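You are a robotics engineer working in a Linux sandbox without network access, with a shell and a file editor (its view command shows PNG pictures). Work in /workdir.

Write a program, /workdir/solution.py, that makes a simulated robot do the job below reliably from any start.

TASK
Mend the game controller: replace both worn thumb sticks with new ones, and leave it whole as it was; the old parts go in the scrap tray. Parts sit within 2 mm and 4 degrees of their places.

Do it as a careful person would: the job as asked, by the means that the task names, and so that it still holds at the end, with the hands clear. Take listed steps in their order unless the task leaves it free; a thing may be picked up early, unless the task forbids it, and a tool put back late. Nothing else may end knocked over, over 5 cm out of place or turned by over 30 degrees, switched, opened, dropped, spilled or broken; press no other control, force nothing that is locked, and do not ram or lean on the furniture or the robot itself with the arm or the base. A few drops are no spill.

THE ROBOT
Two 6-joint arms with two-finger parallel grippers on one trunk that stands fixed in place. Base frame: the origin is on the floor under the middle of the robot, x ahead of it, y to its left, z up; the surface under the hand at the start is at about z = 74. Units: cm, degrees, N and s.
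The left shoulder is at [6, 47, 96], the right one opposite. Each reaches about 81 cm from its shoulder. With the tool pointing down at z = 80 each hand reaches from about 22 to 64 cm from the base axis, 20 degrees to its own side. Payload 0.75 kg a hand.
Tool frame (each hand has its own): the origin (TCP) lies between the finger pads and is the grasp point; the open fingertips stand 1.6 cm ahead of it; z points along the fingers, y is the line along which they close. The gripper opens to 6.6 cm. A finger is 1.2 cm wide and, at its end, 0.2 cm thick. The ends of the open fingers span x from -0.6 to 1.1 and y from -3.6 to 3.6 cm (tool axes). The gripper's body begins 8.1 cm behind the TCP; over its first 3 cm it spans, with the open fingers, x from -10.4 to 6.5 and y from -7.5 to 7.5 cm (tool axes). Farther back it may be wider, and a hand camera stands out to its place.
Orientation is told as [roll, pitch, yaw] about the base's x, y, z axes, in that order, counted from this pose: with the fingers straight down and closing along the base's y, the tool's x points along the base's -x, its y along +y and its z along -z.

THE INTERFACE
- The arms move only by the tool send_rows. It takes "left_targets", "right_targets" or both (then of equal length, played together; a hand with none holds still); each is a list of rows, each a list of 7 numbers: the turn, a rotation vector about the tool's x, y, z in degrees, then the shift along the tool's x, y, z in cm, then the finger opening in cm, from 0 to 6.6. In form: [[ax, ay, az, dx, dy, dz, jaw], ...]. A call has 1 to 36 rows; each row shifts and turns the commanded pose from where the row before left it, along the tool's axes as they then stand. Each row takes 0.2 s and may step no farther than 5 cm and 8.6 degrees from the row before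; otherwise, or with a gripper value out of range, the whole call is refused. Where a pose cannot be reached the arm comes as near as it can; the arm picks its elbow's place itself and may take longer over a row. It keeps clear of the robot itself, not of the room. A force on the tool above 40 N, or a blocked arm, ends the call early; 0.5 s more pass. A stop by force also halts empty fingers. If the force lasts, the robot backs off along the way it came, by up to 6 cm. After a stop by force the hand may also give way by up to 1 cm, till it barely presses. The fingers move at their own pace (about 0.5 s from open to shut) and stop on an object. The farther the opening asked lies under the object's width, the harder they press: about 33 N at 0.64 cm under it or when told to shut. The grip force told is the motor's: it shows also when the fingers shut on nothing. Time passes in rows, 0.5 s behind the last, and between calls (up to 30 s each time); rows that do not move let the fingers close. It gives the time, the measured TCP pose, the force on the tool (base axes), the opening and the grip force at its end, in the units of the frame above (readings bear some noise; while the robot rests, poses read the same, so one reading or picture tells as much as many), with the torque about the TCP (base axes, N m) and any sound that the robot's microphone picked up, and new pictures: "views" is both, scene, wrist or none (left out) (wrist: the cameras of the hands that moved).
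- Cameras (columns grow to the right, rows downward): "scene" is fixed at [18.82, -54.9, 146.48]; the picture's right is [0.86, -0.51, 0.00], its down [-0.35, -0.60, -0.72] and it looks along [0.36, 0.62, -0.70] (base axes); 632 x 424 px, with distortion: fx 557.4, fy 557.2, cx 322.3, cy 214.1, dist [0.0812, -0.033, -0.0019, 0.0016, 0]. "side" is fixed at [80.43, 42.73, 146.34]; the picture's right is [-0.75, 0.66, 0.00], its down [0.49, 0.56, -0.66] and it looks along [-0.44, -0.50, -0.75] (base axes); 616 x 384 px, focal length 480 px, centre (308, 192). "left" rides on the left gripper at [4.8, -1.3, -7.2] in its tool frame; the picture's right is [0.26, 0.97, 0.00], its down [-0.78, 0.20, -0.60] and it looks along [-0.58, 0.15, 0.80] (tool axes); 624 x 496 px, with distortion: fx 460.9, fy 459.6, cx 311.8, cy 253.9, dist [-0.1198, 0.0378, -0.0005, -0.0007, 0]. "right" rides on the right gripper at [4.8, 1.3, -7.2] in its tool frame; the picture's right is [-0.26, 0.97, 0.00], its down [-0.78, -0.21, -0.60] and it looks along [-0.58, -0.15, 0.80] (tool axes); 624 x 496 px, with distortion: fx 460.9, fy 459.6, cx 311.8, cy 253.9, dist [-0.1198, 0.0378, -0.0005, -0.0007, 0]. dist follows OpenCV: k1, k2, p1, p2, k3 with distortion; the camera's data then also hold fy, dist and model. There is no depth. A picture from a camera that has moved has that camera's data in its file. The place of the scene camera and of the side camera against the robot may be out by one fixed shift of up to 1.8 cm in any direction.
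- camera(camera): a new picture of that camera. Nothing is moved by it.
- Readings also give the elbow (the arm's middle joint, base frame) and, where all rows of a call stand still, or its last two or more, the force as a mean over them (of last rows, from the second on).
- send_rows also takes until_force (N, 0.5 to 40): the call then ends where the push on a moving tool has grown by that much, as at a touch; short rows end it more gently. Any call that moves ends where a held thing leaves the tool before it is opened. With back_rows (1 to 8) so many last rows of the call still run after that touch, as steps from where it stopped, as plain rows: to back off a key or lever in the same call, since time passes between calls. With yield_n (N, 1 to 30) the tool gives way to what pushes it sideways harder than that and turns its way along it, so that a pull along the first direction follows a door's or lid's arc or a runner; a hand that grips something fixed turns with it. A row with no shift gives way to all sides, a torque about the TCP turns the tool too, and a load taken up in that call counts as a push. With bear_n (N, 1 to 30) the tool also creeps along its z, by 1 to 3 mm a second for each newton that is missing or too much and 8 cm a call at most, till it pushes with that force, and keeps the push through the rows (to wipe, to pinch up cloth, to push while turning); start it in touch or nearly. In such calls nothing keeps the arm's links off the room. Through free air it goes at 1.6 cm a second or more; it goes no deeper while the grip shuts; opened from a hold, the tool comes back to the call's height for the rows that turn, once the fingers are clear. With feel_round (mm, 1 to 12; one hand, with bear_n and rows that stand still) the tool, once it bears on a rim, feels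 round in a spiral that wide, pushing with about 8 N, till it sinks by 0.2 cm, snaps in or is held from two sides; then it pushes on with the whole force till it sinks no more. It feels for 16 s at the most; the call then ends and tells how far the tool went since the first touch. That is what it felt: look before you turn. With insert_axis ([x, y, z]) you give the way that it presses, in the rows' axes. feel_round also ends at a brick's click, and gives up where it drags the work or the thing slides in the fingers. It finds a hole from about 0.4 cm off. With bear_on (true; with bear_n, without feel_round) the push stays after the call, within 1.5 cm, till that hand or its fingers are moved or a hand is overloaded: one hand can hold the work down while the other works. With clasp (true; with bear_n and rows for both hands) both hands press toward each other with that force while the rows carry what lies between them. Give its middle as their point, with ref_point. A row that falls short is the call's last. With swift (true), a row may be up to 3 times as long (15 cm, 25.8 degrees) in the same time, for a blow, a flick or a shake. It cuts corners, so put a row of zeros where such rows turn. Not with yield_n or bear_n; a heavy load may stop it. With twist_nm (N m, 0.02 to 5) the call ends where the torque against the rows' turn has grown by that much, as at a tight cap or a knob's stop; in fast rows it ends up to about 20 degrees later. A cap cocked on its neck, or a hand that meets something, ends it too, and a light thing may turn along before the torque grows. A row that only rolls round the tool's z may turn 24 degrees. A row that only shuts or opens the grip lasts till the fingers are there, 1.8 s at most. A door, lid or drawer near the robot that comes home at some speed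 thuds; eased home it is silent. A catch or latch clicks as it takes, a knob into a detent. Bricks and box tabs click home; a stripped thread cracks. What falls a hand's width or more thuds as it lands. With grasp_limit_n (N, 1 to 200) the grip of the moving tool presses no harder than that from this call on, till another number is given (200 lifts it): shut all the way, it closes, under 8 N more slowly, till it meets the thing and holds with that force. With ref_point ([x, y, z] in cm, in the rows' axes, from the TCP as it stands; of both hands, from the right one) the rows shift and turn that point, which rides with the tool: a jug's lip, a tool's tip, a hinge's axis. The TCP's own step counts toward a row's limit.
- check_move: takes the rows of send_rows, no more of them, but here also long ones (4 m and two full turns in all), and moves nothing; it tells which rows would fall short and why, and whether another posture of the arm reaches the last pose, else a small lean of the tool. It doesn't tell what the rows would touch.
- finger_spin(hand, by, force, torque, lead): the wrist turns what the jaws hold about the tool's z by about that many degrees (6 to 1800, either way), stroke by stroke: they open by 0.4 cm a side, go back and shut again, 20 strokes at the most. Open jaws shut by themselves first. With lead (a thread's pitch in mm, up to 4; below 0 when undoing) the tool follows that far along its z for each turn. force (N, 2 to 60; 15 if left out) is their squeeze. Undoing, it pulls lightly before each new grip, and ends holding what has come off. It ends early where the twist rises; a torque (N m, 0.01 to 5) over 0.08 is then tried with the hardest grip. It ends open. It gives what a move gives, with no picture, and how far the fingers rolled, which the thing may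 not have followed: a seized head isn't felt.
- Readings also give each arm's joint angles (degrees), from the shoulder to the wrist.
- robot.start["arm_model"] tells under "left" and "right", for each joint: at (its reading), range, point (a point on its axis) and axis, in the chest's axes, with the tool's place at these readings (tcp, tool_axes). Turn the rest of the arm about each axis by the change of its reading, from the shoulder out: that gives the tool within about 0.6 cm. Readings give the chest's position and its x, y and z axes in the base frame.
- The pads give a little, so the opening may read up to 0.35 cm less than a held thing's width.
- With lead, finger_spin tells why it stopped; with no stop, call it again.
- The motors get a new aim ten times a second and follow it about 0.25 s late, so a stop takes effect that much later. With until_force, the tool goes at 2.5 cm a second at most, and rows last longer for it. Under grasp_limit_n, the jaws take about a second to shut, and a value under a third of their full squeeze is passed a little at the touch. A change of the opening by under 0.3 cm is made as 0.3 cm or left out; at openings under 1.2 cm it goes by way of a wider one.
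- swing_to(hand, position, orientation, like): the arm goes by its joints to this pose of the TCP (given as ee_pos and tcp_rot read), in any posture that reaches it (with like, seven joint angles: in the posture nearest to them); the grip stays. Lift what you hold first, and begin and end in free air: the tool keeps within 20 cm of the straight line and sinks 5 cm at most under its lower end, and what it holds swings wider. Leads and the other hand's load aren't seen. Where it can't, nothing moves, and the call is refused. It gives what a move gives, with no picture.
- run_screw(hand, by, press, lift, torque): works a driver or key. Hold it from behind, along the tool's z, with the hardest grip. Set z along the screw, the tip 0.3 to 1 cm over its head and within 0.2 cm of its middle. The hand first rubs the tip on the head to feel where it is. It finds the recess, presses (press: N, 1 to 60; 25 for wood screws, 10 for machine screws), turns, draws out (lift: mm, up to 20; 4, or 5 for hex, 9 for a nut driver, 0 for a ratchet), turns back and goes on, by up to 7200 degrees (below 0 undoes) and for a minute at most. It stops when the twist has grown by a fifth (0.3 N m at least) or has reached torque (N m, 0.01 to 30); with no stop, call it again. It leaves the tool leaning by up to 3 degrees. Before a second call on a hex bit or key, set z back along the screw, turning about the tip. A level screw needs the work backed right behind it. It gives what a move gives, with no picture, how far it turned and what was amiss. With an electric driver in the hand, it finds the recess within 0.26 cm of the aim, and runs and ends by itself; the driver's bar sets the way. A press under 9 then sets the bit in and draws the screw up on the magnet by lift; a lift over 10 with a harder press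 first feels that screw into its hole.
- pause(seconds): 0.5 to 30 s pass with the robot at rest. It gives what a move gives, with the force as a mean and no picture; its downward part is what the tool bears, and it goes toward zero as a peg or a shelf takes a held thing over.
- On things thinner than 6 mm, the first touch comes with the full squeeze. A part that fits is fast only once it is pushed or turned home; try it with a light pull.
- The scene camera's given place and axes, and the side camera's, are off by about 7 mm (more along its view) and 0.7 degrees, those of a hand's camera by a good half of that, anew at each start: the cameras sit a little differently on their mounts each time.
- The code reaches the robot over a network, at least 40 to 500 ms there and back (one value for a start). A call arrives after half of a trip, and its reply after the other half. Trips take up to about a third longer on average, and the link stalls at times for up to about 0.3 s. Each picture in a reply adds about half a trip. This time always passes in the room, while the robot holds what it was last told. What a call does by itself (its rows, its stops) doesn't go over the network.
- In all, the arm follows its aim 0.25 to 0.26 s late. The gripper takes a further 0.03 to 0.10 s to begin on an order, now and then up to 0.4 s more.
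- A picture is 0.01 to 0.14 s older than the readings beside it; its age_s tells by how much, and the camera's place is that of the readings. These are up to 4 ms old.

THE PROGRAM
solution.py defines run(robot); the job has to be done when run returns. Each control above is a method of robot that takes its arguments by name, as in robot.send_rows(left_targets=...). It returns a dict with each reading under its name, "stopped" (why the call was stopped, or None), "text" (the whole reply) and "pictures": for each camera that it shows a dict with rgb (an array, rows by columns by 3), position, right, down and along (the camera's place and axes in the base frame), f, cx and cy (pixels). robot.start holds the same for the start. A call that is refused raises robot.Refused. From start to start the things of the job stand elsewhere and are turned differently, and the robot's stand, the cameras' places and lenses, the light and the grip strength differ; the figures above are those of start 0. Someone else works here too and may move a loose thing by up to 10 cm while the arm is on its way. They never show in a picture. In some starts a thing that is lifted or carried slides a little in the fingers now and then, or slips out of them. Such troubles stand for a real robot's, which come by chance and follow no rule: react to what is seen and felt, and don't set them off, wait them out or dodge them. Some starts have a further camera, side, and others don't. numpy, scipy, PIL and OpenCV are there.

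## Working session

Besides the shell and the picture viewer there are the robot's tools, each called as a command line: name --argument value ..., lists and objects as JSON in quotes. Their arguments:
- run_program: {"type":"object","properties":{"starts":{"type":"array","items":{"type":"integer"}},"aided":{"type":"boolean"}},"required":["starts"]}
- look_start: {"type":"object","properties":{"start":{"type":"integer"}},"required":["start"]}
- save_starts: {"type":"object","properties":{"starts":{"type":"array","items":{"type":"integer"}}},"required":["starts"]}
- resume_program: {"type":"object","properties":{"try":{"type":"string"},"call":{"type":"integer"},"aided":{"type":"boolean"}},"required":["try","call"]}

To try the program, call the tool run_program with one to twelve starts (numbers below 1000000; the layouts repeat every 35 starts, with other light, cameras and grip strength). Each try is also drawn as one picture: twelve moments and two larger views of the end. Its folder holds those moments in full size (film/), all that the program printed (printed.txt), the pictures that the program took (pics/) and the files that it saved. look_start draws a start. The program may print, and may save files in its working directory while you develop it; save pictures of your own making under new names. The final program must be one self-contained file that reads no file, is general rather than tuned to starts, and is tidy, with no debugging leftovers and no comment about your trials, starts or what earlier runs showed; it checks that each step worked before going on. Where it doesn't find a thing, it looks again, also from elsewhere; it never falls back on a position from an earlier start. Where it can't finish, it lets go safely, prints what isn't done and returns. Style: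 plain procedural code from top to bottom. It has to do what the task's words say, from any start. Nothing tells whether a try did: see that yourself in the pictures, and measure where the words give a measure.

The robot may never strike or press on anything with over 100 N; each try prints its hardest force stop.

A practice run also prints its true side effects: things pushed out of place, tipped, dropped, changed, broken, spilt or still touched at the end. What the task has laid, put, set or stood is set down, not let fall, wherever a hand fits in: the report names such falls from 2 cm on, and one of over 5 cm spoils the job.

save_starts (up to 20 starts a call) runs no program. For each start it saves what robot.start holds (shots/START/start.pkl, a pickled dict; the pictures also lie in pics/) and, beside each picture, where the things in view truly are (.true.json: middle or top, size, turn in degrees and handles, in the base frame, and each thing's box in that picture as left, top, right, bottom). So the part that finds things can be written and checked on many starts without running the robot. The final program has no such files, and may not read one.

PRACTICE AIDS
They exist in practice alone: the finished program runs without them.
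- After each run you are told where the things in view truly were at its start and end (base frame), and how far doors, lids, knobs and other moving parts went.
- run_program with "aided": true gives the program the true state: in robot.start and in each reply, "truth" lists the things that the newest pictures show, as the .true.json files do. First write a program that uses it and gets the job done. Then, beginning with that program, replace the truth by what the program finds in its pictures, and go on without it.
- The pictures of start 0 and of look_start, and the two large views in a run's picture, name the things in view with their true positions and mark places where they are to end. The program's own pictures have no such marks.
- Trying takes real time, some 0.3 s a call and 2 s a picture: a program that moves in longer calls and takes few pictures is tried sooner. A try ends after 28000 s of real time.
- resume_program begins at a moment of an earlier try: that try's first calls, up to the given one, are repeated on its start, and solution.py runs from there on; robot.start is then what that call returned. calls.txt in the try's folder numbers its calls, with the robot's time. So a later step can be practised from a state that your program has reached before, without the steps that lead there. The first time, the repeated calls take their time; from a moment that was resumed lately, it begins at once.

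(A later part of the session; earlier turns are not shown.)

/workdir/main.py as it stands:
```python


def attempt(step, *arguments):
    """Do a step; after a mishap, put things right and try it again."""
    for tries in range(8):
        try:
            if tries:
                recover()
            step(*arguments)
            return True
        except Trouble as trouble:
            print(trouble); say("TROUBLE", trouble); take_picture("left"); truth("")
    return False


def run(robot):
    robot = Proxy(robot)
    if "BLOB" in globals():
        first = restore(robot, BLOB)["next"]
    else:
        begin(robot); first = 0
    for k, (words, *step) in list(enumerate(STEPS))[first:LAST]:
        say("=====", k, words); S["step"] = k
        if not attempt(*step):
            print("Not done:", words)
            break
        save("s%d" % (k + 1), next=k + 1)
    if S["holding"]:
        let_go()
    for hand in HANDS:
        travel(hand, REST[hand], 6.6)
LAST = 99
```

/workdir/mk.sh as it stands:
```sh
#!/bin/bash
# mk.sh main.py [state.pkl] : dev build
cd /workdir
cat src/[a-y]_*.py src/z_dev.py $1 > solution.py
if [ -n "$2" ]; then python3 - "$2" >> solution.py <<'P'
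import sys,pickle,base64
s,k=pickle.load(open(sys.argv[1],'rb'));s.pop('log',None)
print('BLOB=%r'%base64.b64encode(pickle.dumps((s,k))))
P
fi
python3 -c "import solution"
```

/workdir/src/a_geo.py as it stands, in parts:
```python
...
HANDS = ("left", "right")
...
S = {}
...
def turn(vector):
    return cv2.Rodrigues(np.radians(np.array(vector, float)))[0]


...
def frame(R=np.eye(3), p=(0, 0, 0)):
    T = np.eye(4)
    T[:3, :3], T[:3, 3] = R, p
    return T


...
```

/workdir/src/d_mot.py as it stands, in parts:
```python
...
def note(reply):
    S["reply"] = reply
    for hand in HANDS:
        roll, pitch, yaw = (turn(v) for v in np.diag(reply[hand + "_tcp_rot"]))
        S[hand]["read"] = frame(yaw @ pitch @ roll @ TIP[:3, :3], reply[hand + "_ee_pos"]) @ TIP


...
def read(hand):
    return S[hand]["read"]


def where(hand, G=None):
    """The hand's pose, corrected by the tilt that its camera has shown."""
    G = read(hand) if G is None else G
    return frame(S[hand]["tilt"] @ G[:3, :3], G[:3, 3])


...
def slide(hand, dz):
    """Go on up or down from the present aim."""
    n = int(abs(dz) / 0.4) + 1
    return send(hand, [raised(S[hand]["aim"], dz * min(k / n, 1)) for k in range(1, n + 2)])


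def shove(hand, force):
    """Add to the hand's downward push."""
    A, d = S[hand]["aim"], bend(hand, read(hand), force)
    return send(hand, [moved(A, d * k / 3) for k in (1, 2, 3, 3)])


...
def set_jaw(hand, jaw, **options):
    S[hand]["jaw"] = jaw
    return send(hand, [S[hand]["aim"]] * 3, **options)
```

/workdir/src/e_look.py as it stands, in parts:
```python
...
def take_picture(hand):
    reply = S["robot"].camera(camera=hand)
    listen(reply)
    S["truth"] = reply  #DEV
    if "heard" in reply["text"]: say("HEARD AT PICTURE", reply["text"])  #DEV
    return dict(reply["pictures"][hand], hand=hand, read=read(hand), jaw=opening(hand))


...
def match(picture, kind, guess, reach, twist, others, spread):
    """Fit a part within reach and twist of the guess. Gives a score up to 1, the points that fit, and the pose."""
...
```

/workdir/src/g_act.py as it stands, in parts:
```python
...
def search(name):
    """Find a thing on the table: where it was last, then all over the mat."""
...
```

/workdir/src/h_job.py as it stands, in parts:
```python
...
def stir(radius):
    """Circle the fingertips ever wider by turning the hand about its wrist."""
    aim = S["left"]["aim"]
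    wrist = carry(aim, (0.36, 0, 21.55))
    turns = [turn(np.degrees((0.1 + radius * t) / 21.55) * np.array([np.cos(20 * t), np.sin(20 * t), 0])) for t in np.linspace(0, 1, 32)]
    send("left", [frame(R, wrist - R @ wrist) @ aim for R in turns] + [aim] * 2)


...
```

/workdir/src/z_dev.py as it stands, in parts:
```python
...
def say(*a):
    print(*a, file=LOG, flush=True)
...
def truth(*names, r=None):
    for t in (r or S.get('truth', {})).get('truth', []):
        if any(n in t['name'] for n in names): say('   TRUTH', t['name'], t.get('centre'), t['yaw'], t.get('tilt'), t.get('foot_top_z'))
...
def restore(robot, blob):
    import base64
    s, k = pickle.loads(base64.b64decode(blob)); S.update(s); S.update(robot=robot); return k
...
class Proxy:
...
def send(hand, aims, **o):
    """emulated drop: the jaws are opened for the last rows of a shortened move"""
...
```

```bash
cd /workdir && ls runs/038_start129 | head -30; grep -E "TRIAL|RESULT|PULLED|ROCK|BACK|TRUTH|GRASPED|heard" runs/038_start129/log.txt | cut -c1-220
```

```text
calls.txt
film
film.png
log.txt
pics
printed.txt
solution.py
TRIAL straight
   GRASPED worn 2 1.65 (-0.05 -0.02 1.02 | 0.1 -20.0 yaw -179.8)
  t=2615.8 l (41.59 11.79 77.39 | -19.2 5.4 yaw 75.5) F [6.4, -4.5, -4.1] jaw 1.65 lag [ 0.14 -0.19  0.74] heard: pop
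   PULLED k 2 rise 0.61 F -4.1 popped True
RESULT straight True
   TRUTH game controller [38.7, 10.4, 75.1] -109.0 1 [73.9, 76.3]
   TRUTH worn thumb stick [41.4, 11.8, 77.3] -109.0 1 [76.0, 78.6]
   TRUTH worn thumb stick [49.8, 3.9, 75.1] -103.0 100 [73.7, 76.5]
  t=2629.9 l (41.76 11.78 76.76 | -20.7 4.0 yaw 75.5) F [3.7, -1.9, 2.9] jaw 1.65 lag [-0.3  -0.14 -0.75] the left tool went since the first touch: [0.01, 0.03, -0.14] heard: snap stopped in row 4 (left hand): it sank an
   BACK True
TRIAL rock x
   GRASPED worn 2 1.7 (0.01 0.05 0.84 | 0.0 -20.1 yaw 179.9)
  t=2649.0 l (41.74 11.79 76.78 | -19.4 5.5 yaw 75.3) F [0.0, -0.9, -3.2] jaw 1.67 lag [ 0.07 -0.13  0.49] heard: pop
   PULLED k 0 rise 0.19 F -3.2 popped True
RESULT rock x True
   TRUTH game controller [38.8, 10.4, 75.1] -109.0 1 [73.9, 76.2]
   TRUTH worn thumb stick [41.5, 11.9, 76.8] -109.0 0 [75.5, 78.1]
   TRUTH worn thumb stick [49.8, 3.9, 75.1] -103.0 100 [73.7, 76.5]
  t=2673.2 l (41.89 11.74 76.57 | -20.0 3.8 yaw 76.5) F [0.0, 4.7, 18.7] jaw 1.67 lag [-1.39  1.04 -2.69] heard: snap
   BACK True
TRIAL rock y
   GRASPED worn 2 1.7 (0.00 -0.01 0.92 | 0.1 -20.4 yaw -179.9)
  t=2693.3 l (41.68 11.85 77.16 | -19.7 5.6 yaw 75.9) F [3.5, -3.7, -3.5] jaw 1.67 lag [ 0.14 -0.24  0.71] heard: pop
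   PULLED k 2 rise 0.44 F -3.5 popped True
RESULT rock y True
   TRUTH game controller [38.9, 10.4, 75.1] -109.0 1 [73.9, 76.3]
   TRUTH worn thumb stick [41.5, 12.0, 77.1] -108.0 0 [75.8, 78.4]
   TRUTH worn thumb stick [49.8, 3.9, 75.1] -103.0 100 [73.7, 76.5]
  t=2706.5 l (41.84 11.88 76.67 | -21.5 3.9 yaw 75.3) F [0.0, -0.7, 2.5] jaw 1.67 lag [-0.05 -0.51 -0.74] the left tool went since the first touch: [-0.23, 0.22, -0.27] heard: snap stopped in row 4 (left hand): it sank a
   BACK True
TRIAL twist
   GRASPED worn 2 1.7 (-0.04 -0.04 0.93 | 0.1 -20.0 yaw -179.9)
  t=2727.9 l (41.62 12.08 77.25 | -19.4 4.8 yaw 76.3) F [6.0, -5.5, -3.1] jaw 1.7 lag [ 0.12 -0.25  0.58] heard: pop
   PULLED k 2 rise 0.55 F -3.1 popped True
RESULT twist True
   TRUTH game controller [38.8, 10.6, 75.1] -108.0 1 [73.9, 76.3]
   TRUTH worn thumb stick [41.4, 12.1, 77.2] -107.0 1 [75.9, 78.5]
   TRUTH worn thumb stick [49.8, 3.9, 75.1] -103.0 100 [73.7, 76.5]
  t=2737.5 l (41.90 12.02 76.65 | -21.3 3.2 yaw 76.3) F [0.1, -0.2, 3.5] jaw 1.67 lag [ 0.21 -0.45 -0.58] the left tool went since the first touch: [0.03, 0.01, -0.2] heard: snap stopped in row 4 (left hand): it sank and
   BACK True
TRIAL push 30
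   GRASPED worn 2 1.7 (-0.05 -0.03 0.84 | 0.1 -20.0 yaw -179.7)
  t=2759.6 l (41.55 12.21 77.19 | -19.4 5.2 yaw 76.7) F [4.1, -3.1, -4.7] jaw 1.7 lag [ 0.2  -0.26  0.73] heard: pop
   PULLED k 3 rise 0.60 F -4.7 popped True
RESULT push 30 True
   TRUTH game controller [38.8, 10.7, 75.1] -108.0 1 [73.9, 76.3]
   TRUTH worn thumb stick [41.3, 12.3, 77.2] -107.0 0 [75.9, 78.5]
   TRUTH worn thumb stick [49.8, 3.9, 75.1] -103.0 100 [73.7, 76.5]
  t=2769.9 l (41.92 12.14 76.61 | -21.1 3.3 yaw 75.7) F [0.3, -1.3, 3.8] jaw 1.67 lag [ 0.2  -0.59 -0.66] the left tool went since the first touch: [0.03, 0.03, -0.14] heard: snap stopped in row 4 (left hand): it sank an
   BACK True
TRIAL push 4
   GRASPED worn 2 1.7 (-0.07 -0.05 0.87 | 0.1 -20.2 yaw -179.8)
  t=2794.6 l (41.48 12.45 77.53 | -19.6 5.1 yaw 76.7) F [4.3, -3.4, -4.7] jaw 1.78 lag [ 0.17 -0.29  0.44] heard: pop
   PULLED k 4 rise 0.92 F -4.7 popped True
RESULT push 4 True
   TRUTH game controller [38.5, 11.0, 75.1] -108.0 1 [74.0, 76.3]
   TRUTH worn thumb stick [41.3, 12.5, 77.5] -107.0 2 [76.2, 78.8]
   TRUTH worn thumb stick [49.8, 3.9, 75.1] -103.0 100 [73.7, 76.5]
   BACK False
```

```bash
cd /workdir && awk '/===== 4/{f=1} f{print; n++} n>75{exit}' runs/037_start129/log.txt | grep -v "miss \[" | cut -c1-200; echo; head -60 runs/038_start129/log.txt | grep -v "miss \[" | cut -c1-200
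```

```text
===== 4 take the worn 2 off
WORK (40.89 9.10 74.40 | 0.0 0.0 yaw -103.9) -> (40.89 9.10 74.40 | 0.0 0.0 yaw -103.9) 0.670512557147902
  t=2611.3 l (33.95 34.93 99.59 | -20.2 2.4 yaw 79.6) F [5.0, -1.2, 0.8] jaw 6.59 lag [-0.11  0.17 -0.3 ]
  t=2617.7 r (32.74 5.20 83.48 | 9.4 -40.4 yaw -2.7) F [-0.9, -5.6, 1.9] jaw 5.51 lag [-0.37  0.16 -0.15]
  see#418 r board 229/255 (41.02 9.77 74.43 | 0.0 -0.1 yaw -105.3) hand in it (6.59 -6.77 9.06 | 36.4 19.7 yaw 102.6)
  t=2619.8 r (32.30 4.99 78.54 | 8.2 -40.5 yaw -4.1) F [-1.5, -6.2, 2.6] jaw 5.51 lag [-0.5   0.41 -0.23]
  see#419 r board 140/166 (40.80 9.89 74.50 | 0.0 0.3 yaw -105.4) hand in it (6.99 -6.91 3.99 | 37.1 18.7 yaw 101.3)
  t=2621.4 r (33.48 5.69 76.78 | 8.1 -40.1 yaw -4.2) F [-2.5, -8.8, 2.4] jaw 5.51 lag [-0.11  0.06 -0.31]
  see#420 r board 120/156 122/157 122/157 (41.08 9.80 74.38 | 0.2 -0.1 yaw -104.5) hand in it (5.87 -6.33 2.43 | 36.7 17.7 yaw 100.4)
  t=2623.4 r (34.67 5.60 75.36 | 8.7 -40.3 yaw -3.2) F [-2.8, -7.6, 3.7] jaw 5.51 lag [ 0.04  0.08 -0.23]
  t=2624.5 r (34.78 5.80 75.40 | 9.4 -40.4 yaw -2.9) F [0.4, 5.7, -2.1] jaw 5.51 lag [0.06 0.05 0.58]
  t=2626.1 r (34.76 5.77 75.35 | 9.4 -40.4 yaw -2.8) F [-0.5, 0.4, 0.3] jaw 3.0 lag [0.08 0.09 0.63]
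  t=2627.6 r (34.76 5.76 75.31 | 9.4 -40.2 yaw -2.7) F [-0.9, 2.5, 16.5] jaw 3.0 lag [-0.76 -1.46 -2.88]
  t=2631.3 l (41.19 9.97 80.52 | -18.8 4.6 yaw 75.5) F [-6.5, 5.0, 1.6] jaw 6.59 lag [-0.13 -0.42 -0.08]
  see#421 l board 179/201 (41.21 9.19 74.39 | -0.4 0.2 yaw -104.8) hand in it (-0.70 -0.23 6.13 | 0.5 -19.0 yaw -179.7)
PARK worn 2 (30.50 14.50 74.39 | -0.0 0.0 yaw -104.8) 0.05936753297895481
  t=2635.4 l (41.63 11.72 81.34 | -18.8 5.2 yaw 75.6) F [6.2, -5.4, -3.5] jaw 4.37 lag [-0.13 -0.16  0.77]
  see#422 l board 155/168 (41.41 9.21 74.43 | -0.1 0.1 yaw -104.8) hand in it (-2.47 -0.43 6.92 | -0.2 -19.4 yaw -179.6)
  t=2638.3 l (41.65 11.42 79.17 | -19.4 4.9 yaw 75.2) F [-0.3, -0.8, 2.5] jaw 4.37 lag [-0.17  0.19 -0.62]
  see#423 l board 152/167 (41.41 9.25 74.38 | 0.1 -0.1 yaw -104.8) hand in it (-2.17 -0.32 4.79 | 0.1 -20.2 yaw 180.0)
  t=2641.2 l (41.74 11.52 76.97 | -19.6 4.9 yaw 75.2) F [1.2, -0.4, 2.3] jaw 4.37 lag [-0.25  0.18 -0.75]
  t=2643.6 l (41.72 11.57 76.73 | -19.3 5.0 yaw 75.3) F [0.3, -1.0, 1.9] jaw 4.37 lag [-0.25  0.14 -0.61]
  t=2645.1 l (41.71 11.62 76.69 | -19.3 5.1 yaw 75.3) F [-1.6, -0.3, 2.6] jaw 1.67 lag [-0.25  0.09 -0.57]
   GRASPED worn 2 1.67 (-0.08 -0.01 0.88 | -0.0 -20.0 yaw -180.0)
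  see#424 l board 109/110 (41.44 9.32 74.36 | 0.2 0.1 yaw -104.3) hand in it (-2.30 -0.31 2.31 | -0.1 -20.1 yaw 179.6)
  t=2647.0 l (41.70 11.65 76.68 | -19.1 5.1 yaw 75.4) F [5.5, -5.5, -7.4] jaw 1.67 lag [ 0.03 -0.07  0.79]
  t=2648.0 l (41.67 11.71 76.70 | -19.0 5.2 yaw 75.6) F [3.8, -4.7, -8.1] jaw 1.67 lag [ 0.06 -0.12  1.02]
  t=2649.1 l (41.63 11.76 76.74 | -18.8 5.2 yaw 75.7) F [5.9, -7.4, -12.0] jaw 1.67 lag [ 0.1  -0.18  1.23]
  t=2650.3 l (41.57 11.84 76.78 | -18.5 5.3 yaw 75.9) F [6.0, -6.2, -13.6] jaw 1.67 lag [ 0.17 -0.25  1.44]
  t=2651.4 l (41.55 11.85 76.82 | -18.5 5.3 yaw 75.8) F [9.5, -9.9, -13.0] jaw 1.67 lag [ 0.19 -0.26  1.65]
  t=2652.5 l (41.46 11.89 76.94 | -18.5 5.6 yaw 75.8) F [6.5, -8.4, -13.7] jaw 1.67 lag [ 0.27 -0.3   1.78]
  t=2653.6 l (41.40 11.91 77.08 | -18.3 5.7 yaw 75.7) F [7.2, -7.3, -15.2] jaw 1.67 lag [ 0.34 -0.33  1.89]
  t=2654.6 l (41.33 11.77 77.57 | -18.5 5.6 yaw 75.4) F [6.0, -8.0, -13.4] jaw 1.7 lag [ 0.41 -0.18  1.65]
  t=2655.8 l (41.29 11.75 77.75 | -18.4 5.7 yaw 75.4) F [8.2, -8.9, -13.9] jaw 1.7 lag [ 0.45 -0.16  1.72]
  t=2656.8 l (41.21 11.75 77.92 | -18.4 5.8 yaw 75.4) F [6.0, -8.9, -14.6] jaw 1.7 lag [ 0.53 -0.16  1.8 ]
   POP 9 [-0.51  0.13  1.24] 
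  see#425 l worn 50/99 (41.19 11.72 76.76 | 2.2 -1.6 yaw -103.0) hand in it (-0.09 0.03 1.16 | -2.5 -21.7 yaw 178.6)
  see#426 l worn on board 80/107 (41.11 11.93 76.87 | 8.2 1.1 yaw -102.5) hand in it (0.01 0.08 1.07 | 1.0 -27.0 yaw 177.3)
   CARRY worn 2 [3.  3.  3.  3.  3.3 3.3 3.3 3.3 2.4]
  t=2658.3 l (41.14 11.74 78.04 | -18.1 5.7 yaw 75.4) F [6.7, -7.6, -10.7] jaw 1.73 lag [ 0.36 -0.19  1.44]
  t=2660.8 l (34.83 15.60 79.32 | -27.6 -0.2 yaw 76.6) F [20.0, 1.6, 5.4] jaw 1.65 lag [-4.66 -1.12 -1.68]
  see#427 l worn 15/100 (34.81 15.90 77.87 | 3.9 -4.2 yaw -100.6) hand in it (0.17 0.16 1.47 | 2.3 -31.7 yaw 178.3)
  see#428 l worn on board 28/90 (34.79 15.54 78.21 | -4.6 -5.6 yaw -83.2) hand in it (0.05 0.14 1.11 | -7.6 -22.3 yaw 161.2)
  see#429 l worn 32/121 (34.42 15.04 78.26 | -4.6 4.7 yaw -102.7) hand in it (-0.53 0.21 1.14 | 9.6 -21.5 yaw 178.2)
  see#430 l worn on board 42/100 (35.01 15.40 78.06 | 3.4 -9.6 yaw -102.6) hand in it (-0.27 -0.04 1.26 | -1.5 -32.3 yaw -178.4)
  see#431 l worn 25/115 (34.62 15.00 79.44 | -3.7 -1.9 yaw -100.4) hand in it (-0.64 0.09 -0.09 | 2.8 -23.8 yaw 177.5)
  see#432 l worn on board 62/93 (34.97 15.67 78.17 | 10.1 -8.5 yaw -85.2) hand in it (-0.13 0.04 1.16 | -10.6 -37.1 yaw 164.1)
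  t=2664.2 l (34.49 16.28 77.96 | -35.5 13.3 yaw 65.0) F [4.6, -0.5, -1.0] jaw 1.4 lag [-3.61 -1.77 -1.41] stops so far: 1 stopped in row 11 (left hand): the arm was blocked; the commanded pose is now
  t=2665.4 l (34.46 16.16 77.91 | -35.6 13.0 yaw 65.1) F [1.3, 0.2, 2.3] jaw 0.0 lag [ 0.03  0.12 -0.45] stops so far: 1 stopped in row 3 (left hand): the held thing left the tool; the commanded pose 
  t=2666.7 l (34.29 16.29 77.88 | -35.2 13.5 yaw 65.1) F [0.8, -1.2, -3.5] jaw 0.0 lag [ 0.17 -0.13  0.48] stops so far: 1
  t=2668.2 l (34.24 16.31 77.91 | -35.1 13.7 yaw 65.0) F [1.3, -0.6, -3.3] jaw 3.21 lag [ 0.23 -0.15  0.45] heard: pop stops so far: 1
  t=2669.5 l (34.24 16.13 79.07 | -35.8 13.4 yaw 65.0) F [3.5, -2.7, -4.3] jaw 3.21 lag [0.24 0.08 0.46] stops so far: 1
  t=2671.8 l (34.20 16.39 82.37 | -35.2 13.3 yaw 65.5) F [0.1, -0.4, -4.1] jaw 3.21 lag [ 0.45 -0.17  0.76] stops so far: 1
  see#433 l worn 33/172 (33.91 15.98 75.98 | -0.0 -0.0 yaw -89.4) hand in it (-0.41 0.29 6.38 | -13.7 -35.0 yaw 154.9)
  see#434 l worn on board 11/153 (34.74 15.99 76.47 | 0.0 0.0 yaw -89.0) hand in it (-0.42 -0.53 5.90 | -13.9 -34.9 yaw 154.6)
  see#435 l worn 38/108 (35.39 15.26 78.64 | -0.0 0.2 yaw -93.5) hand in it (-1.06 -1.27 3.72 | -11.0 -35.9 yaw 159.0)
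  see#436 l worn on board 35/71 (36.29 15.05 77.25 | 0.0 0.1 yaw -100.6) hand in it (-0.94 -2.32 5.11 | -6.5 -37.0 yaw 166.0)
  see#437 l worn 25/117 (35.40 16.62 77.72 | -0.0 0.2 yaw -94.1) hand in it (0.32 -1.20 4.64 | -10.5 -36.0 yaw 159.6)
  see#438 l worn on board 34/71 (36.30 15.05 77.30 | -0.0 0.1 yaw -100.9) hand in it (-0.92 -2.33 5.06 | -6.3 -37.0 yaw 166.4)

TRIAL straight
WORK (40.89 9.10 74.40 | 0.0 0.0 yaw -103.9) -> (40.89 9.10 74.40 | 0.0 0.0 yaw -103.9) 0.670512557147902
  t=2582.1 l (33.91 34.93 99.54 | -20.2 2.3 yaw 79.7) F [6.0, -1.5, 1.1] jaw 6.59 lag [-0.07  0.17 -0.25]
  t=2588.5 r (32.75 5.02 83.42 | 9.4 -40.5 yaw -2.3) F [-2.8, -8.1, 1.9] jaw 5.51 lag [-0.37  0.33 -0.09]
  see#1 r board 228/256 (41.01 9.75 74.43 | -0.0 -0.0 yaw -105.3) hand in it (6.74 -6.72 9.00 | 36.5 19.7 yaw 102.9)
  t=2590.7 r (32.23 4.89 78.59 | 8.1 -40.5 yaw -4.1) F [-0.9, -6.6, 2.3] jaw 5.51 lag [-0.45  0.47 -0.29]
  see#2 r board 141/166 (40.77 9.88 74.51 | 0.1 0.3 yaw -105.3) hand in it (7.07 -6.94 4.04 | 37.2 18.5 yaw 101.3)
  t=2592.3 r (33.42 5.68 76.76 | 8.1 -40.4 yaw -4.0) F [-2.7, -8.0, 3.3] jaw 5.51 lag [-0.06  0.06 -0.32]
  see#3 r board 120/156 122/156 122/156 (41.03 9.82 74.44 | 0.1 -0.4 yaw -104.6) hand in it (5.92 -6.31 2.38 | 36.7 17.9 yaw 100.6)
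  t=2594.4 r (34.65 5.67 75.39 | 8.4 -40.6 yaw -3.5) F [-2.4, -8.0, 4.4] jaw 5.51 lag [ 0.03  0.05 -0.25]
  t=2595.5 r (34.66 5.83 75.31 | 9.3 -40.7 yaw -3.1) F [1.6, 9.7, -3.2] jaw 5.48 lag [0.14 0.07 0.7 ]
  t=2597.0 r (34.71 5.83 75.31 | 9.5 -40.7 yaw -3.0) F [2.3, 10.8, -0.4] jaw 3.0 lag [0.09 0.07 0.7 ]
  t=2598.5 r (34.71 5.82 75.28 | 9.2 -40.5 yaw -2.8) F [-2.1, -5.4, 15.7] jaw 3.0 lag [-0.75 -1.48 -2.82]
  t=2602.3 l (41.14 9.99 80.62 | -18.6 4.1 yaw 75.3) F [-5.2, 4.8, 0.2] jaw 6.59 lag [-0.15 -0.42 -0.1 ]
  see#4 l board 179/201 (41.23 9.22 74.38 | -0.7 0.4 yaw -104.9) hand in it (-0.64 -0.30 6.25 | 1.1 -18.3 yaw -179.9)
  t=2604.7 l (41.76 11.81 81.29 | -18.7 5.2 yaw 75.7) F [5.5, -4.9, -3.7] jaw 4.37 lag [-0.2  -0.21  0.84]
  see#5 l board 158/171 (41.46 9.28 74.35 | -0.2 -0.2 yaw -104.8) hand in it (-2.50 -0.33 6.95 | -0.4 -19.3 yaw -179.4)
  t=2607.5 l (41.68 11.48 79.15 | -19.5 4.9 yaw 74.8) F [0.7, -1.5, 2.3] jaw 4.37 lag [-0.21  0.19 -0.68]
  see#6 l board 153/167 (41.45 9.33 74.34 | 0.2 -0.0 yaw -104.8) hand in it (-2.15 -0.32 4.81 | 0.2 -20.3 yaw 179.6)
  t=2610.3 l (41.70 11.64 76.80 | -19.5 5.0 yaw 75.2) F [0.3, -0.9, 2.7] jaw 4.37 lag [-0.21  0.13 -0.64]
  t=2611.8 l (41.73 11.67 76.78 | -19.4 5.0 yaw 75.4) F [-0.2, 0.5, 3.0] jaw 1.65 lag [-0.24  0.09 -0.62]
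   GRASPED worn 2 1.65 (-0.05 -0.02 1.02 | 0.1 -20.0 yaw -179.8)
  see#7 l board 111/111 (41.47 9.36 74.32 | 0.3 0.1 yaw -104.5) hand in it (-2.31 -0.33 2.45 | 0.2 -20.3 yaw 179.8)
  t=2613.6 l (41.72 11.75 76.81 | -19.3 5.0 yaw 75.6) F [3.5, -3.9, -6.3] jaw 1.65 lag [ 0.02 -0.16  0.82]
  t=2614.7 l (41.66 11.82 76.86 | -19.1 5.2 yaw 75.5) F [6.8, -7.0, -10.6] jaw 1.65 lag [ 0.07 -0.23  1.02]
  t=2615.8 l (41.59 11.79 77.39 | -19.2 5.4 yaw 75.5) F [6.4, -4.5, -4.1] jaw 1.65 lag [ 0.14 -0.19  0.74] heard: pop
   PULLED k 2 rise 0.61 F -4.1 popped True
RESULT straight True
   TRUTH game controller [38.7, 10.4, 75.1] -109.0 1 [73.9, 76.3]
   TRUTH worn thumb stick [41.4, 11.8, 77.3] -109.0 1 [76.0, 78.6]
   TRUTH worn thumb stick [49.8, 3.9, 75.1] -103.0 100 [73.7, 76.5]
  t=2617.6 l (41.74 11.81 76.96 | -19.2 4.9 yaw 75.5) F [-1.5, 0.6, 3.3] jaw 1.65 lag [-0.28 -0.17 -0.55]
  t=2618.8 l (41.72 11.77 76.88 | -19.3 4.9 yaw 75.3) F [-0.8, 3.5, 9.4] jaw 1.65 lag [-0.26 -0.13 -0.88]
  t=2629.9 l (41.76 11.78 76.76 | -20.7 4.0 yaw 75.5) F [3.7, -1.9, 2.9] jaw 1.65 lag [-0.3  -0.14 -0.75] the left tool went since the first touch: [0.01, 0.03, -0.14] heard: snap stopped in row 4 (le
  t=2631.4 l (41.76 11.77 76.77 | -20.6 3.9 yaw 75.5) F [3.3, -1.8, 2.0] jaw 1.65 lag [-0.19 -0.1  -0.02]
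   BACK True
  t=2632.9 l (41.81 11.80 76.76 | -20.5 3.8 yaw 75.9) F [0.6, -0.2, -0.4] jaw 4.46 lag [-0.24 -0.14 -0.01]
  t=2634.4 l (41.83 11.76 77.55 | -20.6 3.7 yaw 76.2) F [1.1, -1.6, -3.3] jaw 4.46 lag [ 0.19 -0.32  0.92]
  t=2636.8 l (41.75 11.82 81.32 | -20.7 3.8 yaw 74.9) F [0.1, -0.1, -4.1] jaw 4.46 lag [ 0.28 -0.37  0.9 ]
TRIAL rock x
  t=2638.3 r (34.76 5.90 75.25 | 9.3 -40.2 yaw -2.9) F [-1.9, -6.1, 19.7] jaw 3.0 lag [-1.06 -1.64 -3.73]
  t=2640.2 l (41.57 11.59 82.03 | -19.3 4.9 yaw 75.3) F [-5.0, 3.9, 1.8] jaw 4.46 lag [ 0.   -0.36 -0.43]
  see#8 l board 165/183 (41.37 9.41 74.36 | -0.3 0.2 yaw -104.5) hand in it (-2.12 -0.37 7.68 | 0.1 -19.6 yaw 179.8)
  t=2643.0 l (41.65 11.58 78.98 | -19.6 5.0 yaw 75.0) F [-0.3, -1.7, 3.2] jaw 4.46 lag [-0.24  0.27 -0.76]
```

```bash
cd /workdir && grep -v "miss \[" runs/038_start129/log.txt | awk '/GRASPED/{f=1} /RESULT/{f=0; print} f' | grep -v "see#" | cut -c1-170; cat > t29.py <<'E'
import glob,re,sys
for d in sorted(glob.glob('runs/0[23]*_start*')):
    try: L=open(d+'/log.txt').read().split('\n')
    except: continue
    out=[];name=None
    for i,l in enumerate(L):
        m=re.match(r'\s+GRASPED (.*?) [\d.]+ ',l)
        if m: name=m.group(1); g=i
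        if l.startswith('   POP'):
            F=[float(re.search(r'F \[.*?, .*?, (.*?)\]',x).group(1)) for x in L[g:i] if ' F [' in x]
            out.append('%s %s %.0f'%(name[:1]+name[-1], 'pop' if 'pop' in l else '---', -min(F)))
    if out: print(d[5:], ' | '.join(out))
E
python3 t29.py
```

```text
   GRASPED worn 2 1.65 (-0.05 -0.02 1.02 | 0.1 -20.0 yaw -179.8)
  t=2613.6 l (41.72 11.75 76.81 | -19.3 5.0 yaw 75.6) F [3.5, -3.9, -6.3] jaw 1.65 lag [ 0.02 -0.16  0.82]
  t=2614.7 l (41.66 11.82 76.86 | -19.1 5.2 yaw 75.5) F [6.8, -7.0, -10.6] jaw 1.65 lag [ 0.07 -0.23  1.02]
  t=2615.8 l (41.59 11.79 77.39 | -19.2 5.4 yaw 75.5) F [6.4, -4.5, -4.1] jaw 1.65 lag [ 0.14 -0.19  0.74] heard: pop
   PULLED k 2 rise 0.61 F -4.1 popped True
RESULT straight True
   GRASPED worn 2 1.7 (0.01 0.05 0.84 | 0.0 -20.1 yaw 179.9)
  t=2649.0 l (41.74 11.79 76.78 | -19.4 5.5 yaw 75.3) F [0.0, -0.9, -3.2] jaw 1.67 lag [ 0.07 -0.13  0.49] heard: pop
   PULLED k 0 rise 0.19 F -3.2 popped True
RESULT rock x True
   GRASPED worn 2 1.7 (0.00 -0.01 0.92 | 0.1 -20.4 yaw -179.9)
  t=2691.2 l (41.84 11.72 76.71 | -19.8 5.1 yaw 75.7) F [2.1, -2.9, -6.5] jaw 1.67 lag [-0.03 -0.12  0.66]
  t=2692.2 l (41.82 11.76 76.71 | -19.7 5.2 yaw 75.9) F [4.4, -4.2, -8.7] jaw 1.67 lag [-0.   -0.15  0.9 ]
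  t=2693.3 l (41.68 11.85 77.16 | -19.7 5.6 yaw 75.9) F [3.5, -3.7, -3.5] jaw 1.67 lag [ 0.14 -0.24  0.71] heard: pop
   PULLED k 2 rise 0.44 F -3.5 popped True
RESULT rock y True
   GRASPED worn 2 1.7 (-0.04 -0.04 0.93 | 0.1 -20.0 yaw -179.9)
  t=2725.8 l (41.73 12.01 76.74 | -19.3 4.7 yaw 76.4) F [5.7, -5.5, -7.4] jaw 1.7 lag [ 0.01 -0.19  0.59]
  t=2726.8 l (41.68 12.09 76.75 | -19.3 4.7 yaw 76.5) F [10.0, -9.7, -8.4] jaw 1.7 lag [ 0.06 -0.27  0.83]
  t=2727.9 l (41.62 12.08 77.25 | -19.4 4.8 yaw 76.3) F [6.0, -5.5, -3.1] jaw 1.7 lag [ 0.12 -0.25  0.58] heard: pop
   PULLED k 2 rise 0.55 F -3.1 popped True
RESULT twist True
   GRASPED worn 2 1.7 (-0.05 -0.03 0.84 | 0.1 -20.0 yaw -179.7)
  t=2756.4 l (41.77 12.11 76.63 | -19.4 4.4 yaw 76.8) F [4.6, -4.1, -5.3] jaw 1.7 lag [-0.02 -0.15  0.54]
  t=2757.4 l (41.76 12.16 76.68 | -19.3 4.5 yaw 76.9) F [7.1, -6.6, -6.7] jaw 1.7 lag [-0.01 -0.21  0.74]
  t=2758.5 l (41.74 12.19 76.70 | -19.3 4.6 yaw 76.9) F [8.5, -6.2, -8.4] jaw 1.7 lag [ 0.01 -0.23  0.97]
  t=2759.6 l (41.55 12.21 77.19 | -19.4 5.2 yaw 76.7) F [4.1, -3.1, -4.7] jaw 1.7 lag [ 0.2  -0.26  0.73] heard: pop
   PULLED k 3 rise 0.60 F -4.7 popped True
RESULT push 30 True
   GRASPED worn 2 1.7 (-0.07 -0.05 0.87 | 0.1 -20.2 yaw -179.8)
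  t=2788.8 r (34.98 6.22 75.08 | 9.4 -40.1 yaw -2.2) F [-0.8, -3.5, 2.7] jaw 3.02 lag [-0.34 -0.32 -0.67]
  t=2790.3 l (41.73 12.27 76.61 | -19.8 4.9 yaw 76.5) F [7.3, -4.8, -6.0] jaw 1.7 lag [-0.09 -0.12  0.37]
  t=2791.3 l (41.61 12.33 76.59 | -19.8 5.1 yaw 76.5) F [6.9, -5.3, -6.2] jaw 1.7 lag [ 0.04 -0.18  0.64]
  t=2792.4 l (41.52 12.44 76.63 | -19.4 5.3 yaw 76.6) F [7.0, -6.0, -8.0] jaw 1.7 lag [ 0.12 -0.28  0.84]
  t=2793.5 l (41.44 12.54 76.76 | -19.3 5.3 yaw 76.8) F [7.6, -6.0, -8.9] jaw 1.7 lag [ 0.21 -0.39  0.96]
  t=2794.6 l (41.48 12.45 77.53 | -19.6 5.1 yaw 76.7) F [4.3, -3.4, -4.7] jaw 1.78 lag [ 0.17 -0.29  0.44] heard: pop
   PULLED k 4 rise 0.92 F -4.7 popped True
RESULT push 4 TrueTraceback (most recent call last):
  File "/workdir/t29.py", line 10, in <module>
    F=[float(re.search(r'F \[.*?, .*?, (.*?)\]',x).group(1)) for x in L[g:i] if ' F [' in x]
                                                                        ^
NameError: name 'g' is not defined
```

```bash
cd /workdir && sed -i 's/out=\[\];name=None/out=[];name="??";g=0/' t29.py && python3 t29.py
```

```text
021_start1 ?? --- 2 | rr --- 8
022_start1 ?? --- 10
023_start1 ?? --- 10
024_start1 ?? --- 10
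027_start1 pe pop 4 | rr pop 4 | wn pop 5 | wn pop 7
029_start0 pe pop 8 | rr --- 5 | wn --- 4 | wn --- 5
029_start21 pe pop 10 | rr pop 7 | wn pop 9 | wn pop 11
031_start107 pe pop 9 | rr pop 8 | wn --- 5 | wn --- 5
031_start109 pe pop 10 | rr pop 6 | wn pop 6 | wn pop 1
031_start110 pe pop 10 | rr pop 3 | wn pop 6 | wn pop 10
031_start112 pe pop 9 | rr pop 7 | wn pop 11 | wn pop 9
032_start114 pe pop 11 | rr pop 10 | wn pop 9 | wn pop 9
032_start115 pe pop 8 | rr pop 7 | wn pop 12 | wn --- 6
032_start116 pe pop 8 | rr --- 6 | wn --- 4 | wn --- 5
032_start117 pe pop 9 | rr pop 4 | wn pop 5 | wn pop 8
032_start118 pe pop 5 | rr pop 8 | wn pop 7 | wn --- 7
032_start154 pe pop 7 | rr pop 7 | wn pop 8 | wn pop 9
033_start108 pe pop 7 | rr pop 6 | wn pop 7 | wn pop 9
033_start111 pe pop 9 | rr pop 10 | wn pop 8 | wn pop 7
033_start153 pe pop 8 | rr pop 4 | wn pop 11 | wn pop 3
033_start189 pe pop 9 | rr pop 5 | wn pop 9 | wn pop 9
035_start113 pe pop 8 | rr pop 7 | wn pop 7 | wn pop 9
035_start120 pe pop 1 | rr pop 10 | wn pop 7 | wn pop 8
035_start121 pe pop 9 | rr pop 8 | wn pop 8 | wn pop 4
035_start122 pe pop 3 | rr pop 4 | wn pop 2 | wn pop 10
035_start123 pe pop 8 | rr pop 9 | wn pop 3 | wn pop 10
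035_start124 pe pop 9 | rr pop 9 | wn pop 7 | wn pop 4
037_start127 pe pop 10 | rr --- 4
037_start128 pe pop 2 | rr pop 4 | wn pop 8 | wn pop 10
037_start129 pe pop 8 | rr pop 10 | wn pop 7 | wn --- 15
```

```bash
cd /workdir; sed -n 950,968p runs/037_start129/calls.txt; grep -h "heard" runs/03*/log.txt | grep -o "heard: [a-z, ]*" | sed 's/ stop.*//' | sort | uniq -c
cat > m5.py <<'E'

def run(robot):
    restore(Proxy(robot), BLOB); S["quiet"] = 1; S["caught"] = 1
    note(robot.start)
    for h in HANDS: S[h].update(aim=read(h), jaw=0)
    S["holding"] = True
    take_picture("left"); truth("game", "worn")
    for k in range(2):
        if S["caught"]: say("STIR"); stir(0.2); take_picture("left"); truth("game", "worn")
    if S["caught"]: say("HOLDER"); shove("right", 12); take_picture("left"); truth("game", "worn")
    for k in range(3):
        if S["caught"]: say("PULL"); slide("left", 0.25); take_picture("left"); truth("game", "worn")
    for k in range(2):
        if S["caught"]: say("STIR"); stir(0.4); take_picture("left"); truth("game", "worn")
E
./mk.sh m5.py runs/037_start129/s4.pkl
```

```text
950 2627.6 s send_rows
951 2631.3 s send_rows
952 2631.5 s camera
953 2635.4 s send_rows
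954 2635.6 s camera
955 2638.3 s send_rows
956 2638.5 s camera
957 2641.2 s send_rows
958 2643.6 s send_rows
959 2645.1 s send_rows
960 2645.3 s camera
961 2647.0 s send_rows
962 2648.0 s send_rows
963 2649.1 s send_rows
964 2650.3 s send_rows
965 2651.4 s send_rows
966 2652.5 s send_rows
967 2653.6 s send_rows
968 2654.6 s send_rows
    179 heard: pop
      8 heard: pop, pop
      1 heard: pop, pop, pop
    151 heard: snap
      1 heard: snap, pop
      3 heard: snap, snap
```

resume_program --try "037_start129" --call 966 --aided true

```text
start 129: the program ran to its end; ended at 2690 s after 17 calls; force stops 0; side effects: gc body is still touched; gc worn0 is still touched; picture: runs/039_start129/film.png
truly, at the start (base frame, cm): game controller middle [38.7, 10.4, 75.1], turned -127.0 degrees; new thumb stick middle [50.8, 0.0, 75.3], turned -79.0 degrees; new thumb stick middle [51.9, 27.4, 75.3], turned -31.0 degrees; stick retainer middle [40.3, 9.2, 75.7], turned -127.0 degrees; controller faceplate middle [40.6, 9.0, 76.1], turned -127.0 degrees; worn thumb stick middle [41.7, 11.0, 76.6], turned -127.0 degrees; worn thumb stick middle [39.0, 7.3, 76.6], turned -127.0 degrees; scrap top [38.7, -10.4, 74.4], turned 154.0 degrees; phone back shell middle [46.0, 41.0, 75.5], turned -90.0 degrees; flat battery middle [36.8, 41.0, 75.4], turned -90.0 degrees; large parts rest middle [36.8, 41.0, 74.9], turned -90.0 degrees; scrap tray middle [38.7, -10.4, 75.4], turned 154.0 degrees; phone frame middle [27.6, 41.0, 75.4], turned -90.0 degrees; controller leaflet middle [68.4, -5.7, 87.3], turned -78.0 degrees; phone leaflet middle [64.7, 61.5, 87.3], turned -90.0 degrees
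truly, at the end (base frame, cm): game controller middle [38.3, 10.5, 76.5], turned -107.0 degrees; new thumb stick middle [51.0, 10.4, 75.3], turned 177.0 degrees; new thumb stick middle [51.9, 27.4, 75.3], turned -31.0 degrees; stick retainer middle [36.5, 23.8, 74.4], turned 166.0 degrees; controller faceplate middle [50.3, 20.6, 74.6], turned 170.0 degrees; worn thumb stick middle [40.8, 11.7, 78.6], turned -107.0 degrees; worn thumb stick middle [49.8, 3.9, 75.1], turned -103.0 degrees; scrap top [38.7, -10.4, 74.4], turned 154.0 degrees; scrap tray middle [38.7, -10.4, 75.4], turned 154.0 degrees; phone back shell middle [46.0, 41.0, 75.5], turned -90.0 degrees; flat battery middle [36.8, 41.0, 75.4], turned -90.0 degrees; large parts rest middle [36.8, 41.0, 74.9], turned -90.0 degrees; phone frame middle [27.6, 41.0, 75.4], turned -90.0 degrees; controller leaflet middle [68.4, -5.7, 87.3], turned -78.0 degrees
```

```bash
cd /workdir; grep -v "miss \[" runs/039_start129/log.txt | cut -c1-190
```

```text
   TRUTH game controller [38.6, 10.5, 75.3] -109.0 2 [73.9, 76.7]
   TRUTH worn thumb stick [41.3, 12.0, 76.9] -109.0 2 [75.6, 78.2]
   TRUTH worn thumb stick [49.8, 3.9, 75.1] -103.0 100 [73.7, 76.5]
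STIR
  t=2660.3 l (41.30 11.81 77.50 | -18.7 5.8 yaw 75.4) F [2.4, -4.1, -9.4] jaw 1.67 lag [ 0.17  0.11 -0.56]
   TRUTH game controller [38.4, 10.5, 75.7] -109.0 6 [73.8, 77.6]
   TRUTH worn thumb stick [41.1, 11.9, 77.5] -109.0 5 [76.1, 78.9]
   TRUTH worn thumb stick [49.8, 3.9, 75.1] -103.0 100 [73.7, 76.5]
STIR
  t=2668.0 l (41.28 11.79 77.62 | -18.6 5.7 yaw 75.2) F [0.3, -1.9, -9.2] jaw 1.7 lag [ 0.18  0.13 -0.68]
   TRUTH game controller [38.5, 10.5, 75.8] -108.0 6 [73.8, 77.8]
   TRUTH worn thumb stick [41.1, 11.9, 77.6] -109.0 6 [76.2, 79.0]
   TRUTH worn thumb stick [49.8, 3.9, 75.1] -103.0 100 [73.7, 76.5]
HOLDER
  t=2669.8 r (34.56 6.09 75.28 | 9.9 -40.1 yaw -2.6) F [-0.8, -1.8, 26.9] jaw 2.94 lag [-0.48 -1.14 -2.36]
   TRUTH game controller [38.5, 10.5, 75.8] -108.0 7 [73.8, 77.8]
   TRUTH worn thumb stick [41.1, 11.9, 77.6] -109.0 6 [76.2, 79.0]
   TRUTH worn thumb stick [49.8, 3.9, 75.1] -103.0 100 [73.7, 76.5]
PULL
  t=2671.2 l (41.29 11.79 77.65 | -18.6 5.7 yaw 75.2) F [0.6, -4.4, -9.4] jaw 1.7 lag [ 0.17  0.13 -0.46]
   TRUTH game controller [38.5, 10.5, 75.8] -108.0 7 [73.8, 77.9]
   TRUTH worn thumb stick [41.1, 11.9, 77.6] -109.0 6 [76.2, 79.0]
   TRUTH worn thumb stick [49.8, 3.9, 75.1] -103.0 100 [73.7, 76.5]
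PULL
  t=2672.5 l (41.27 11.80 77.67 | -18.6 5.8 yaw 75.2) F [2.4, -3.7, -11.8] jaw 1.7 lag [ 0.2   0.12 -0.23]
   TRUTH game controller [38.4, 10.5, 75.9] -108.0 7 [73.8, 77.9]
   TRUTH worn thumb stick [41.1, 11.9, 77.7] -109.0 7 [76.2, 79.1]
   TRUTH worn thumb stick [49.8, 3.9, 75.1] -103.0 100 [73.7, 76.5]
PULL
  t=2673.9 l (41.25 11.80 77.71 | -18.6 5.9 yaw 75.3) F [2.9, -4.5, -12.7] jaw 1.7 lag [ 0.22  0.12 -0.02]
   TRUTH game controller [38.4, 10.5, 75.9] -108.0 7 [73.8, 78.0]
   TRUTH worn thumb stick [41.1, 11.9, 77.7] -108.0 7 [76.3, 79.1]
   TRUTH worn thumb stick [49.8, 3.9, 75.1] -103.0 100 [73.7, 76.5]
STIR
  t=2681.7 l (41.06 11.78 78.21 | -18.3 6.1 yaw 75.0) F [-2.2, -0.8, -9.6] jaw 1.7 lag [ 0.4   0.14 -0.51]
   TRUTH game controller [38.3, 10.5, 76.3] -107.0 11 [73.8, 78.8]
   TRUTH worn thumb stick [40.8, 11.8, 78.2] -107.0 10 [76.7, 79.7]
   TRUTH worn thumb stick [49.8, 3.9, 75.1] -103.0 100 [73.7, 76.5]
STIR
  t=2689.4 l (41.05 11.65 78.57 | -18.5 6.0 yaw 74.6) F [-2.0, -0.1, -6.6] jaw 1.67 lag [ 0.41  0.27 -0.88]
   TRUTH game controller [38.3, 10.5, 76.5] -107.0 13 [73.7, 79.3]
   TRUTH worn thumb stick [40.8, 11.7, 78.6] -107.0 13 [77.0, 80.1]
   TRUTH worn thumb stick [49.8, 3.9, 75.1] -103.0 100 [73.7, 76.5]
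```

```bash
cd /workdir && cat > m5.py <<'E'

def rock(axis, angles, about=0):
    aim = S["left"]["aim"]; p = where("left")[:3, 3] + (0, 0, about); W = S["lying"]["controller"]
    for a in angles:
        if not S["caught"]: break
        R = turn(W[:3, :3] @ (np.array(axis) * a))
        say("ROCK", axis, a)
        send("left", [frame(R, p - R @ p) @ aim] * 3); state()
        if S["caught"]: send("left", [aim] * 2)
def state():
    take_picture("left"); truth("game")
def run(robot):
    restore(Proxy(robot), BLOB); S["quiet"] = 1; S["caught"] = 1
    note(robot.start)
    for h in HANDS: S[h].update(aim=read(h), jaw=0)
    S["holding"] = True
    VARIANT
E
sed 's/    VARIANT/    rock((1,0,0),(3,-3,6,-6), 0.5)/' m5.py > m6.py; ./mk.sh m6.py runs/037_start129/s4.pkl
```

```text
(no output)
```

resume_program --try "037_start129" --call 964 --aided true

```text
start 129: the program ran to its end; ended at 2661 s after 12 calls; force stops 0; side effects: gc body is still touched; gc worn0 is still touched; picture: runs/040_start129/film.png
truly, at the start (base frame, cm): game controller middle [38.7, 10.4, 75.1], turned -127.0 degrees; new thumb stick middle [50.8, 0.0, 75.3], turned -79.0 degrees; new thumb stick middle [51.9, 27.4, 75.3], turned -31.0 degrees; stick retainer middle [40.3, 9.2, 75.7], turned -127.0 degrees; controller faceplate middle [40.6, 9.0, 76.1], turned -127.0 degrees; worn thumb stick middle [41.7, 11.0, 76.6], turned -127.0 degrees; worn thumb stick middle [39.0, 7.3, 76.6], turned -127.0 degrees; scrap top [38.7, -10.4, 74.4], turned 154.0 degrees; phone back shell middle [46.0, 41.0, 75.5], turned -90.0 degrees; flat battery middle [36.8, 41.0, 75.4], turned -90.0 degrees; large parts rest middle [36.8, 41.0, 74.9], turned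 -90.0 degrees; scrap tray middle [38.7, -10.4, 75.4], turned 154.0 degrees; phone frame middle [27.6, 41.0, 75.4], turned -90.0 degrees; controller leaflet middle [68.4, -5.7, 87.3], turned -78.0 degrees; phone leaflet middle [64.7, 61.5, 87.3], turned -90.0 degrees
truly, at the end (base frame, cm): game controller middle [38.5, 10.3, 76.0], turned -107.0 degrees; new thumb stick middle [51.0, 10.4, 75.3], turned 177.0 degrees; new thumb stick middle [51.9, 27.4, 75.3], turned -31.0 degrees; stick retainer middle [36.5, 23.8, 74.4], turned 166.0 degrees; controller faceplate middle [50.3, 20.6, 74.6], turned 170.0 degrees; worn thumb stick middle [41.1, 11.6, 77.9], turned -107.0 degrees; worn thumb stick middle [49.8, 3.9, 75.1], turned -103.0 degrees; scrap top [38.7, -10.4, 74.4], turned 154.0 degrees; scrap tray middle [38.7, -10.4, 75.4], turned 154.0 degrees; phone back shell middle [46.0, 41.0, 75.5], turned -90.0 degrees; flat battery middle [36.8, 41.0, 75.4], turned -90.0 degrees; large parts rest middle [36.8, 41.0, 74.9], turned -90.0 degrees; phone frame middle [27.6, 41.0, 75.4], turned -90.0 degrees; controller leaflet middle [68.4, -5.7, 87.3], turned -78.0 degrees
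```

```bash
cd /workdir; grep -v "miss \[" runs/040_start129/log.txt | cut -c1-190
```

```text
ROCK (1, 0, 0) 3
  t=2651.6 l (41.51 11.89 77.01 | -19.6 3.0 yaw 75.5) F [8.3, -8.1, -9.0] jaw 1.67 lag [ 0.1  -0.04 -0.22]
   TRUTH game controller [38.6, 10.4, 75.3] -109.0 3 [73.8, 76.8]
  t=2653.0 l (41.25 11.71 77.78 | -19.1 5.1 yaw 75.2) F [-5.2, 1.5, -6.7] jaw 1.7 lag [ 0.33  0.14 -0.99]
ROCK (1, 0, 0) -3
  t=2654.3 l (41.23 11.57 78.02 | -18.8 7.5 yaw 74.8) F [-7.6, 1.7, -5.2] jaw 1.73 lag [ 0.32  0.29 -1.24]
   TRUTH game controller [38.4, 10.4, 76.1] -108.0 9 [73.8, 78.5]
  t=2655.7 l (41.36 11.60 77.83 | -19.3 5.7 yaw 75.1) F [3.0, -3.0, 0.2] jaw 1.7 lag [ 0.22  0.26 -1.05]
ROCK (1, 0, 0) 6
  t=2657.0 l (41.43 11.70 77.82 | -20.6 0.4 yaw 74.9) F [5.5, -4.5, -0.9] jaw 1.73 lag [ 0.2   0.15 -1.03]
   TRUTH game controller [38.5, 10.3, 75.9] -108.0 7 [73.8, 77.9]
  t=2658.3 l (41.23 11.60 78.19 | -19.4 4.9 yaw 74.8) F [-6.5, 2.2, -3.9] jaw 1.67 lag [ 0.35  0.26 -1.4 ]
ROCK (1, 0, 0) -6
  t=2659.7 l (41.20 11.55 78.23 | -18.0 10.6 yaw 75.0) F [-7.6, 2.5, -2.8] jaw 1.73 lag [ 0.33  0.32 -1.44]
   TRUTH game controller [38.4, 10.3, 76.1] -107.0 9 [73.8, 78.5]
  t=2661.0 l (41.31 11.61 78.07 | -19.2 6.3 yaw 75.2) F [2.0, -2.0, 4.8] jaw 1.67 lag [ 0.27  0.25 -1.29]
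```

```bash
cd /workdir && cat > v.txt <<'E'
    say("DOWN"); slide("left", -1.7); state()
    for k in range(7):
        if S["caught"]: slide("left", 0.25)
    state()
    if S["caught"]:
        say("DOWN, REGRIP"); slide("left", -1.75); set_jaw("left", 3.2); state(); set_jaw("left", 0)
    for k in range(7):
        if S["caught"]: slide("left", 0.25)
    state()
    if S["caught"]:
        say("HOLDER"); shove("right", 12)
    for k in range(7):
        if S["caught"]: slide("left", 0.25); state()
E
sed -e '/    VARIANT/{r v.txt' -e 'd}' m5.py > m6.py; ./mk.sh m6.py runs/037_start129/s4.pkl
```

```text
(no output)
```

resume_program --try "037_start129" --call 964 --aided true

```text
start 129: the program ran to its end; ended at 2672 s after 21 calls; force stops 0; side effects: gc body is still touched; gc worn0 is still touched; picture: runs/041_start129/film.png
truly, at the start (base frame, cm): game controller middle [38.7, 10.4, 75.1], turned -127.0 degrees; new thumb stick middle [50.8, 0.0, 75.3], turned -79.0 degrees; new thumb stick middle [51.9, 27.4, 75.3], turned -31.0 degrees; stick retainer middle [40.3, 9.2, 75.7], turned -127.0 degrees; controller faceplate middle [40.6, 9.0, 76.1], turned -127.0 degrees; worn thumb stick middle [41.7, 11.0, 76.6], turned -127.0 degrees; worn thumb stick middle [39.0, 7.3, 76.6], turned -127.0 degrees; scrap top [38.7, -10.4, 74.4], turned 154.0 degrees; phone back shell middle [46.0, 41.0, 75.5], turned -90.0 degrees; flat battery middle [36.8, 41.0, 75.4], turned -90.0 degrees; large parts rest middle [36.8, 41.0, 74.9], turned -90.0 degrees; scrap tray middle [38.7, -10.4, 75.4], turned 154.0 degrees; phone frame middle [27.6, 41.0, 75.4], turned -90.0 degrees; controller leaflet middle [68.4, -5.7, 87.3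], turned -78.0 degrees; phone leaflet middle [64.7, 61.5, 87.3], turned -90.0 degrees
truly, at the end (base frame, cm): game controller middle [38.7, 10.3, 75.2], turned -109.0 degrees; new thumb stick middle [51.0, 10.4, 75.3], turned 177.0 degrees; new thumb stick middle [51.9, 27.4, 75.3], turned -31.0 degrees; stick retainer middle [36.5, 23.8, 74.4], turned 166.0 degrees; controller faceplate middle [50.3, 20.6, 74.6], turned 170.0 degrees; worn thumb stick middle [41.3, 11.9, 77.1], turned -110.0 degrees; worn thumb stick middle [49.8, 3.9, 75.1], turned -103.0 degrees; scrap top [38.7, -10.4, 74.4], turned 154.0 degrees; scrap tray middle [38.7, -10.4, 75.4], turned 154.0 degrees; phone back shell middle [46.0, 41.0, 75.5], turned -90.0 degrees; large parts rest middle [36.8, 41.0, 74.9], turned -90.0 degrees; flat battery middle [36.8, 41.0, 75.4], turned -90.0 degrees; phone frame middle [27.6, 41.0, 75.4], turned -90.0 degrees; controller leaflet middle [68.4, -5.7, 87.3], turned -78.0 degrees
```

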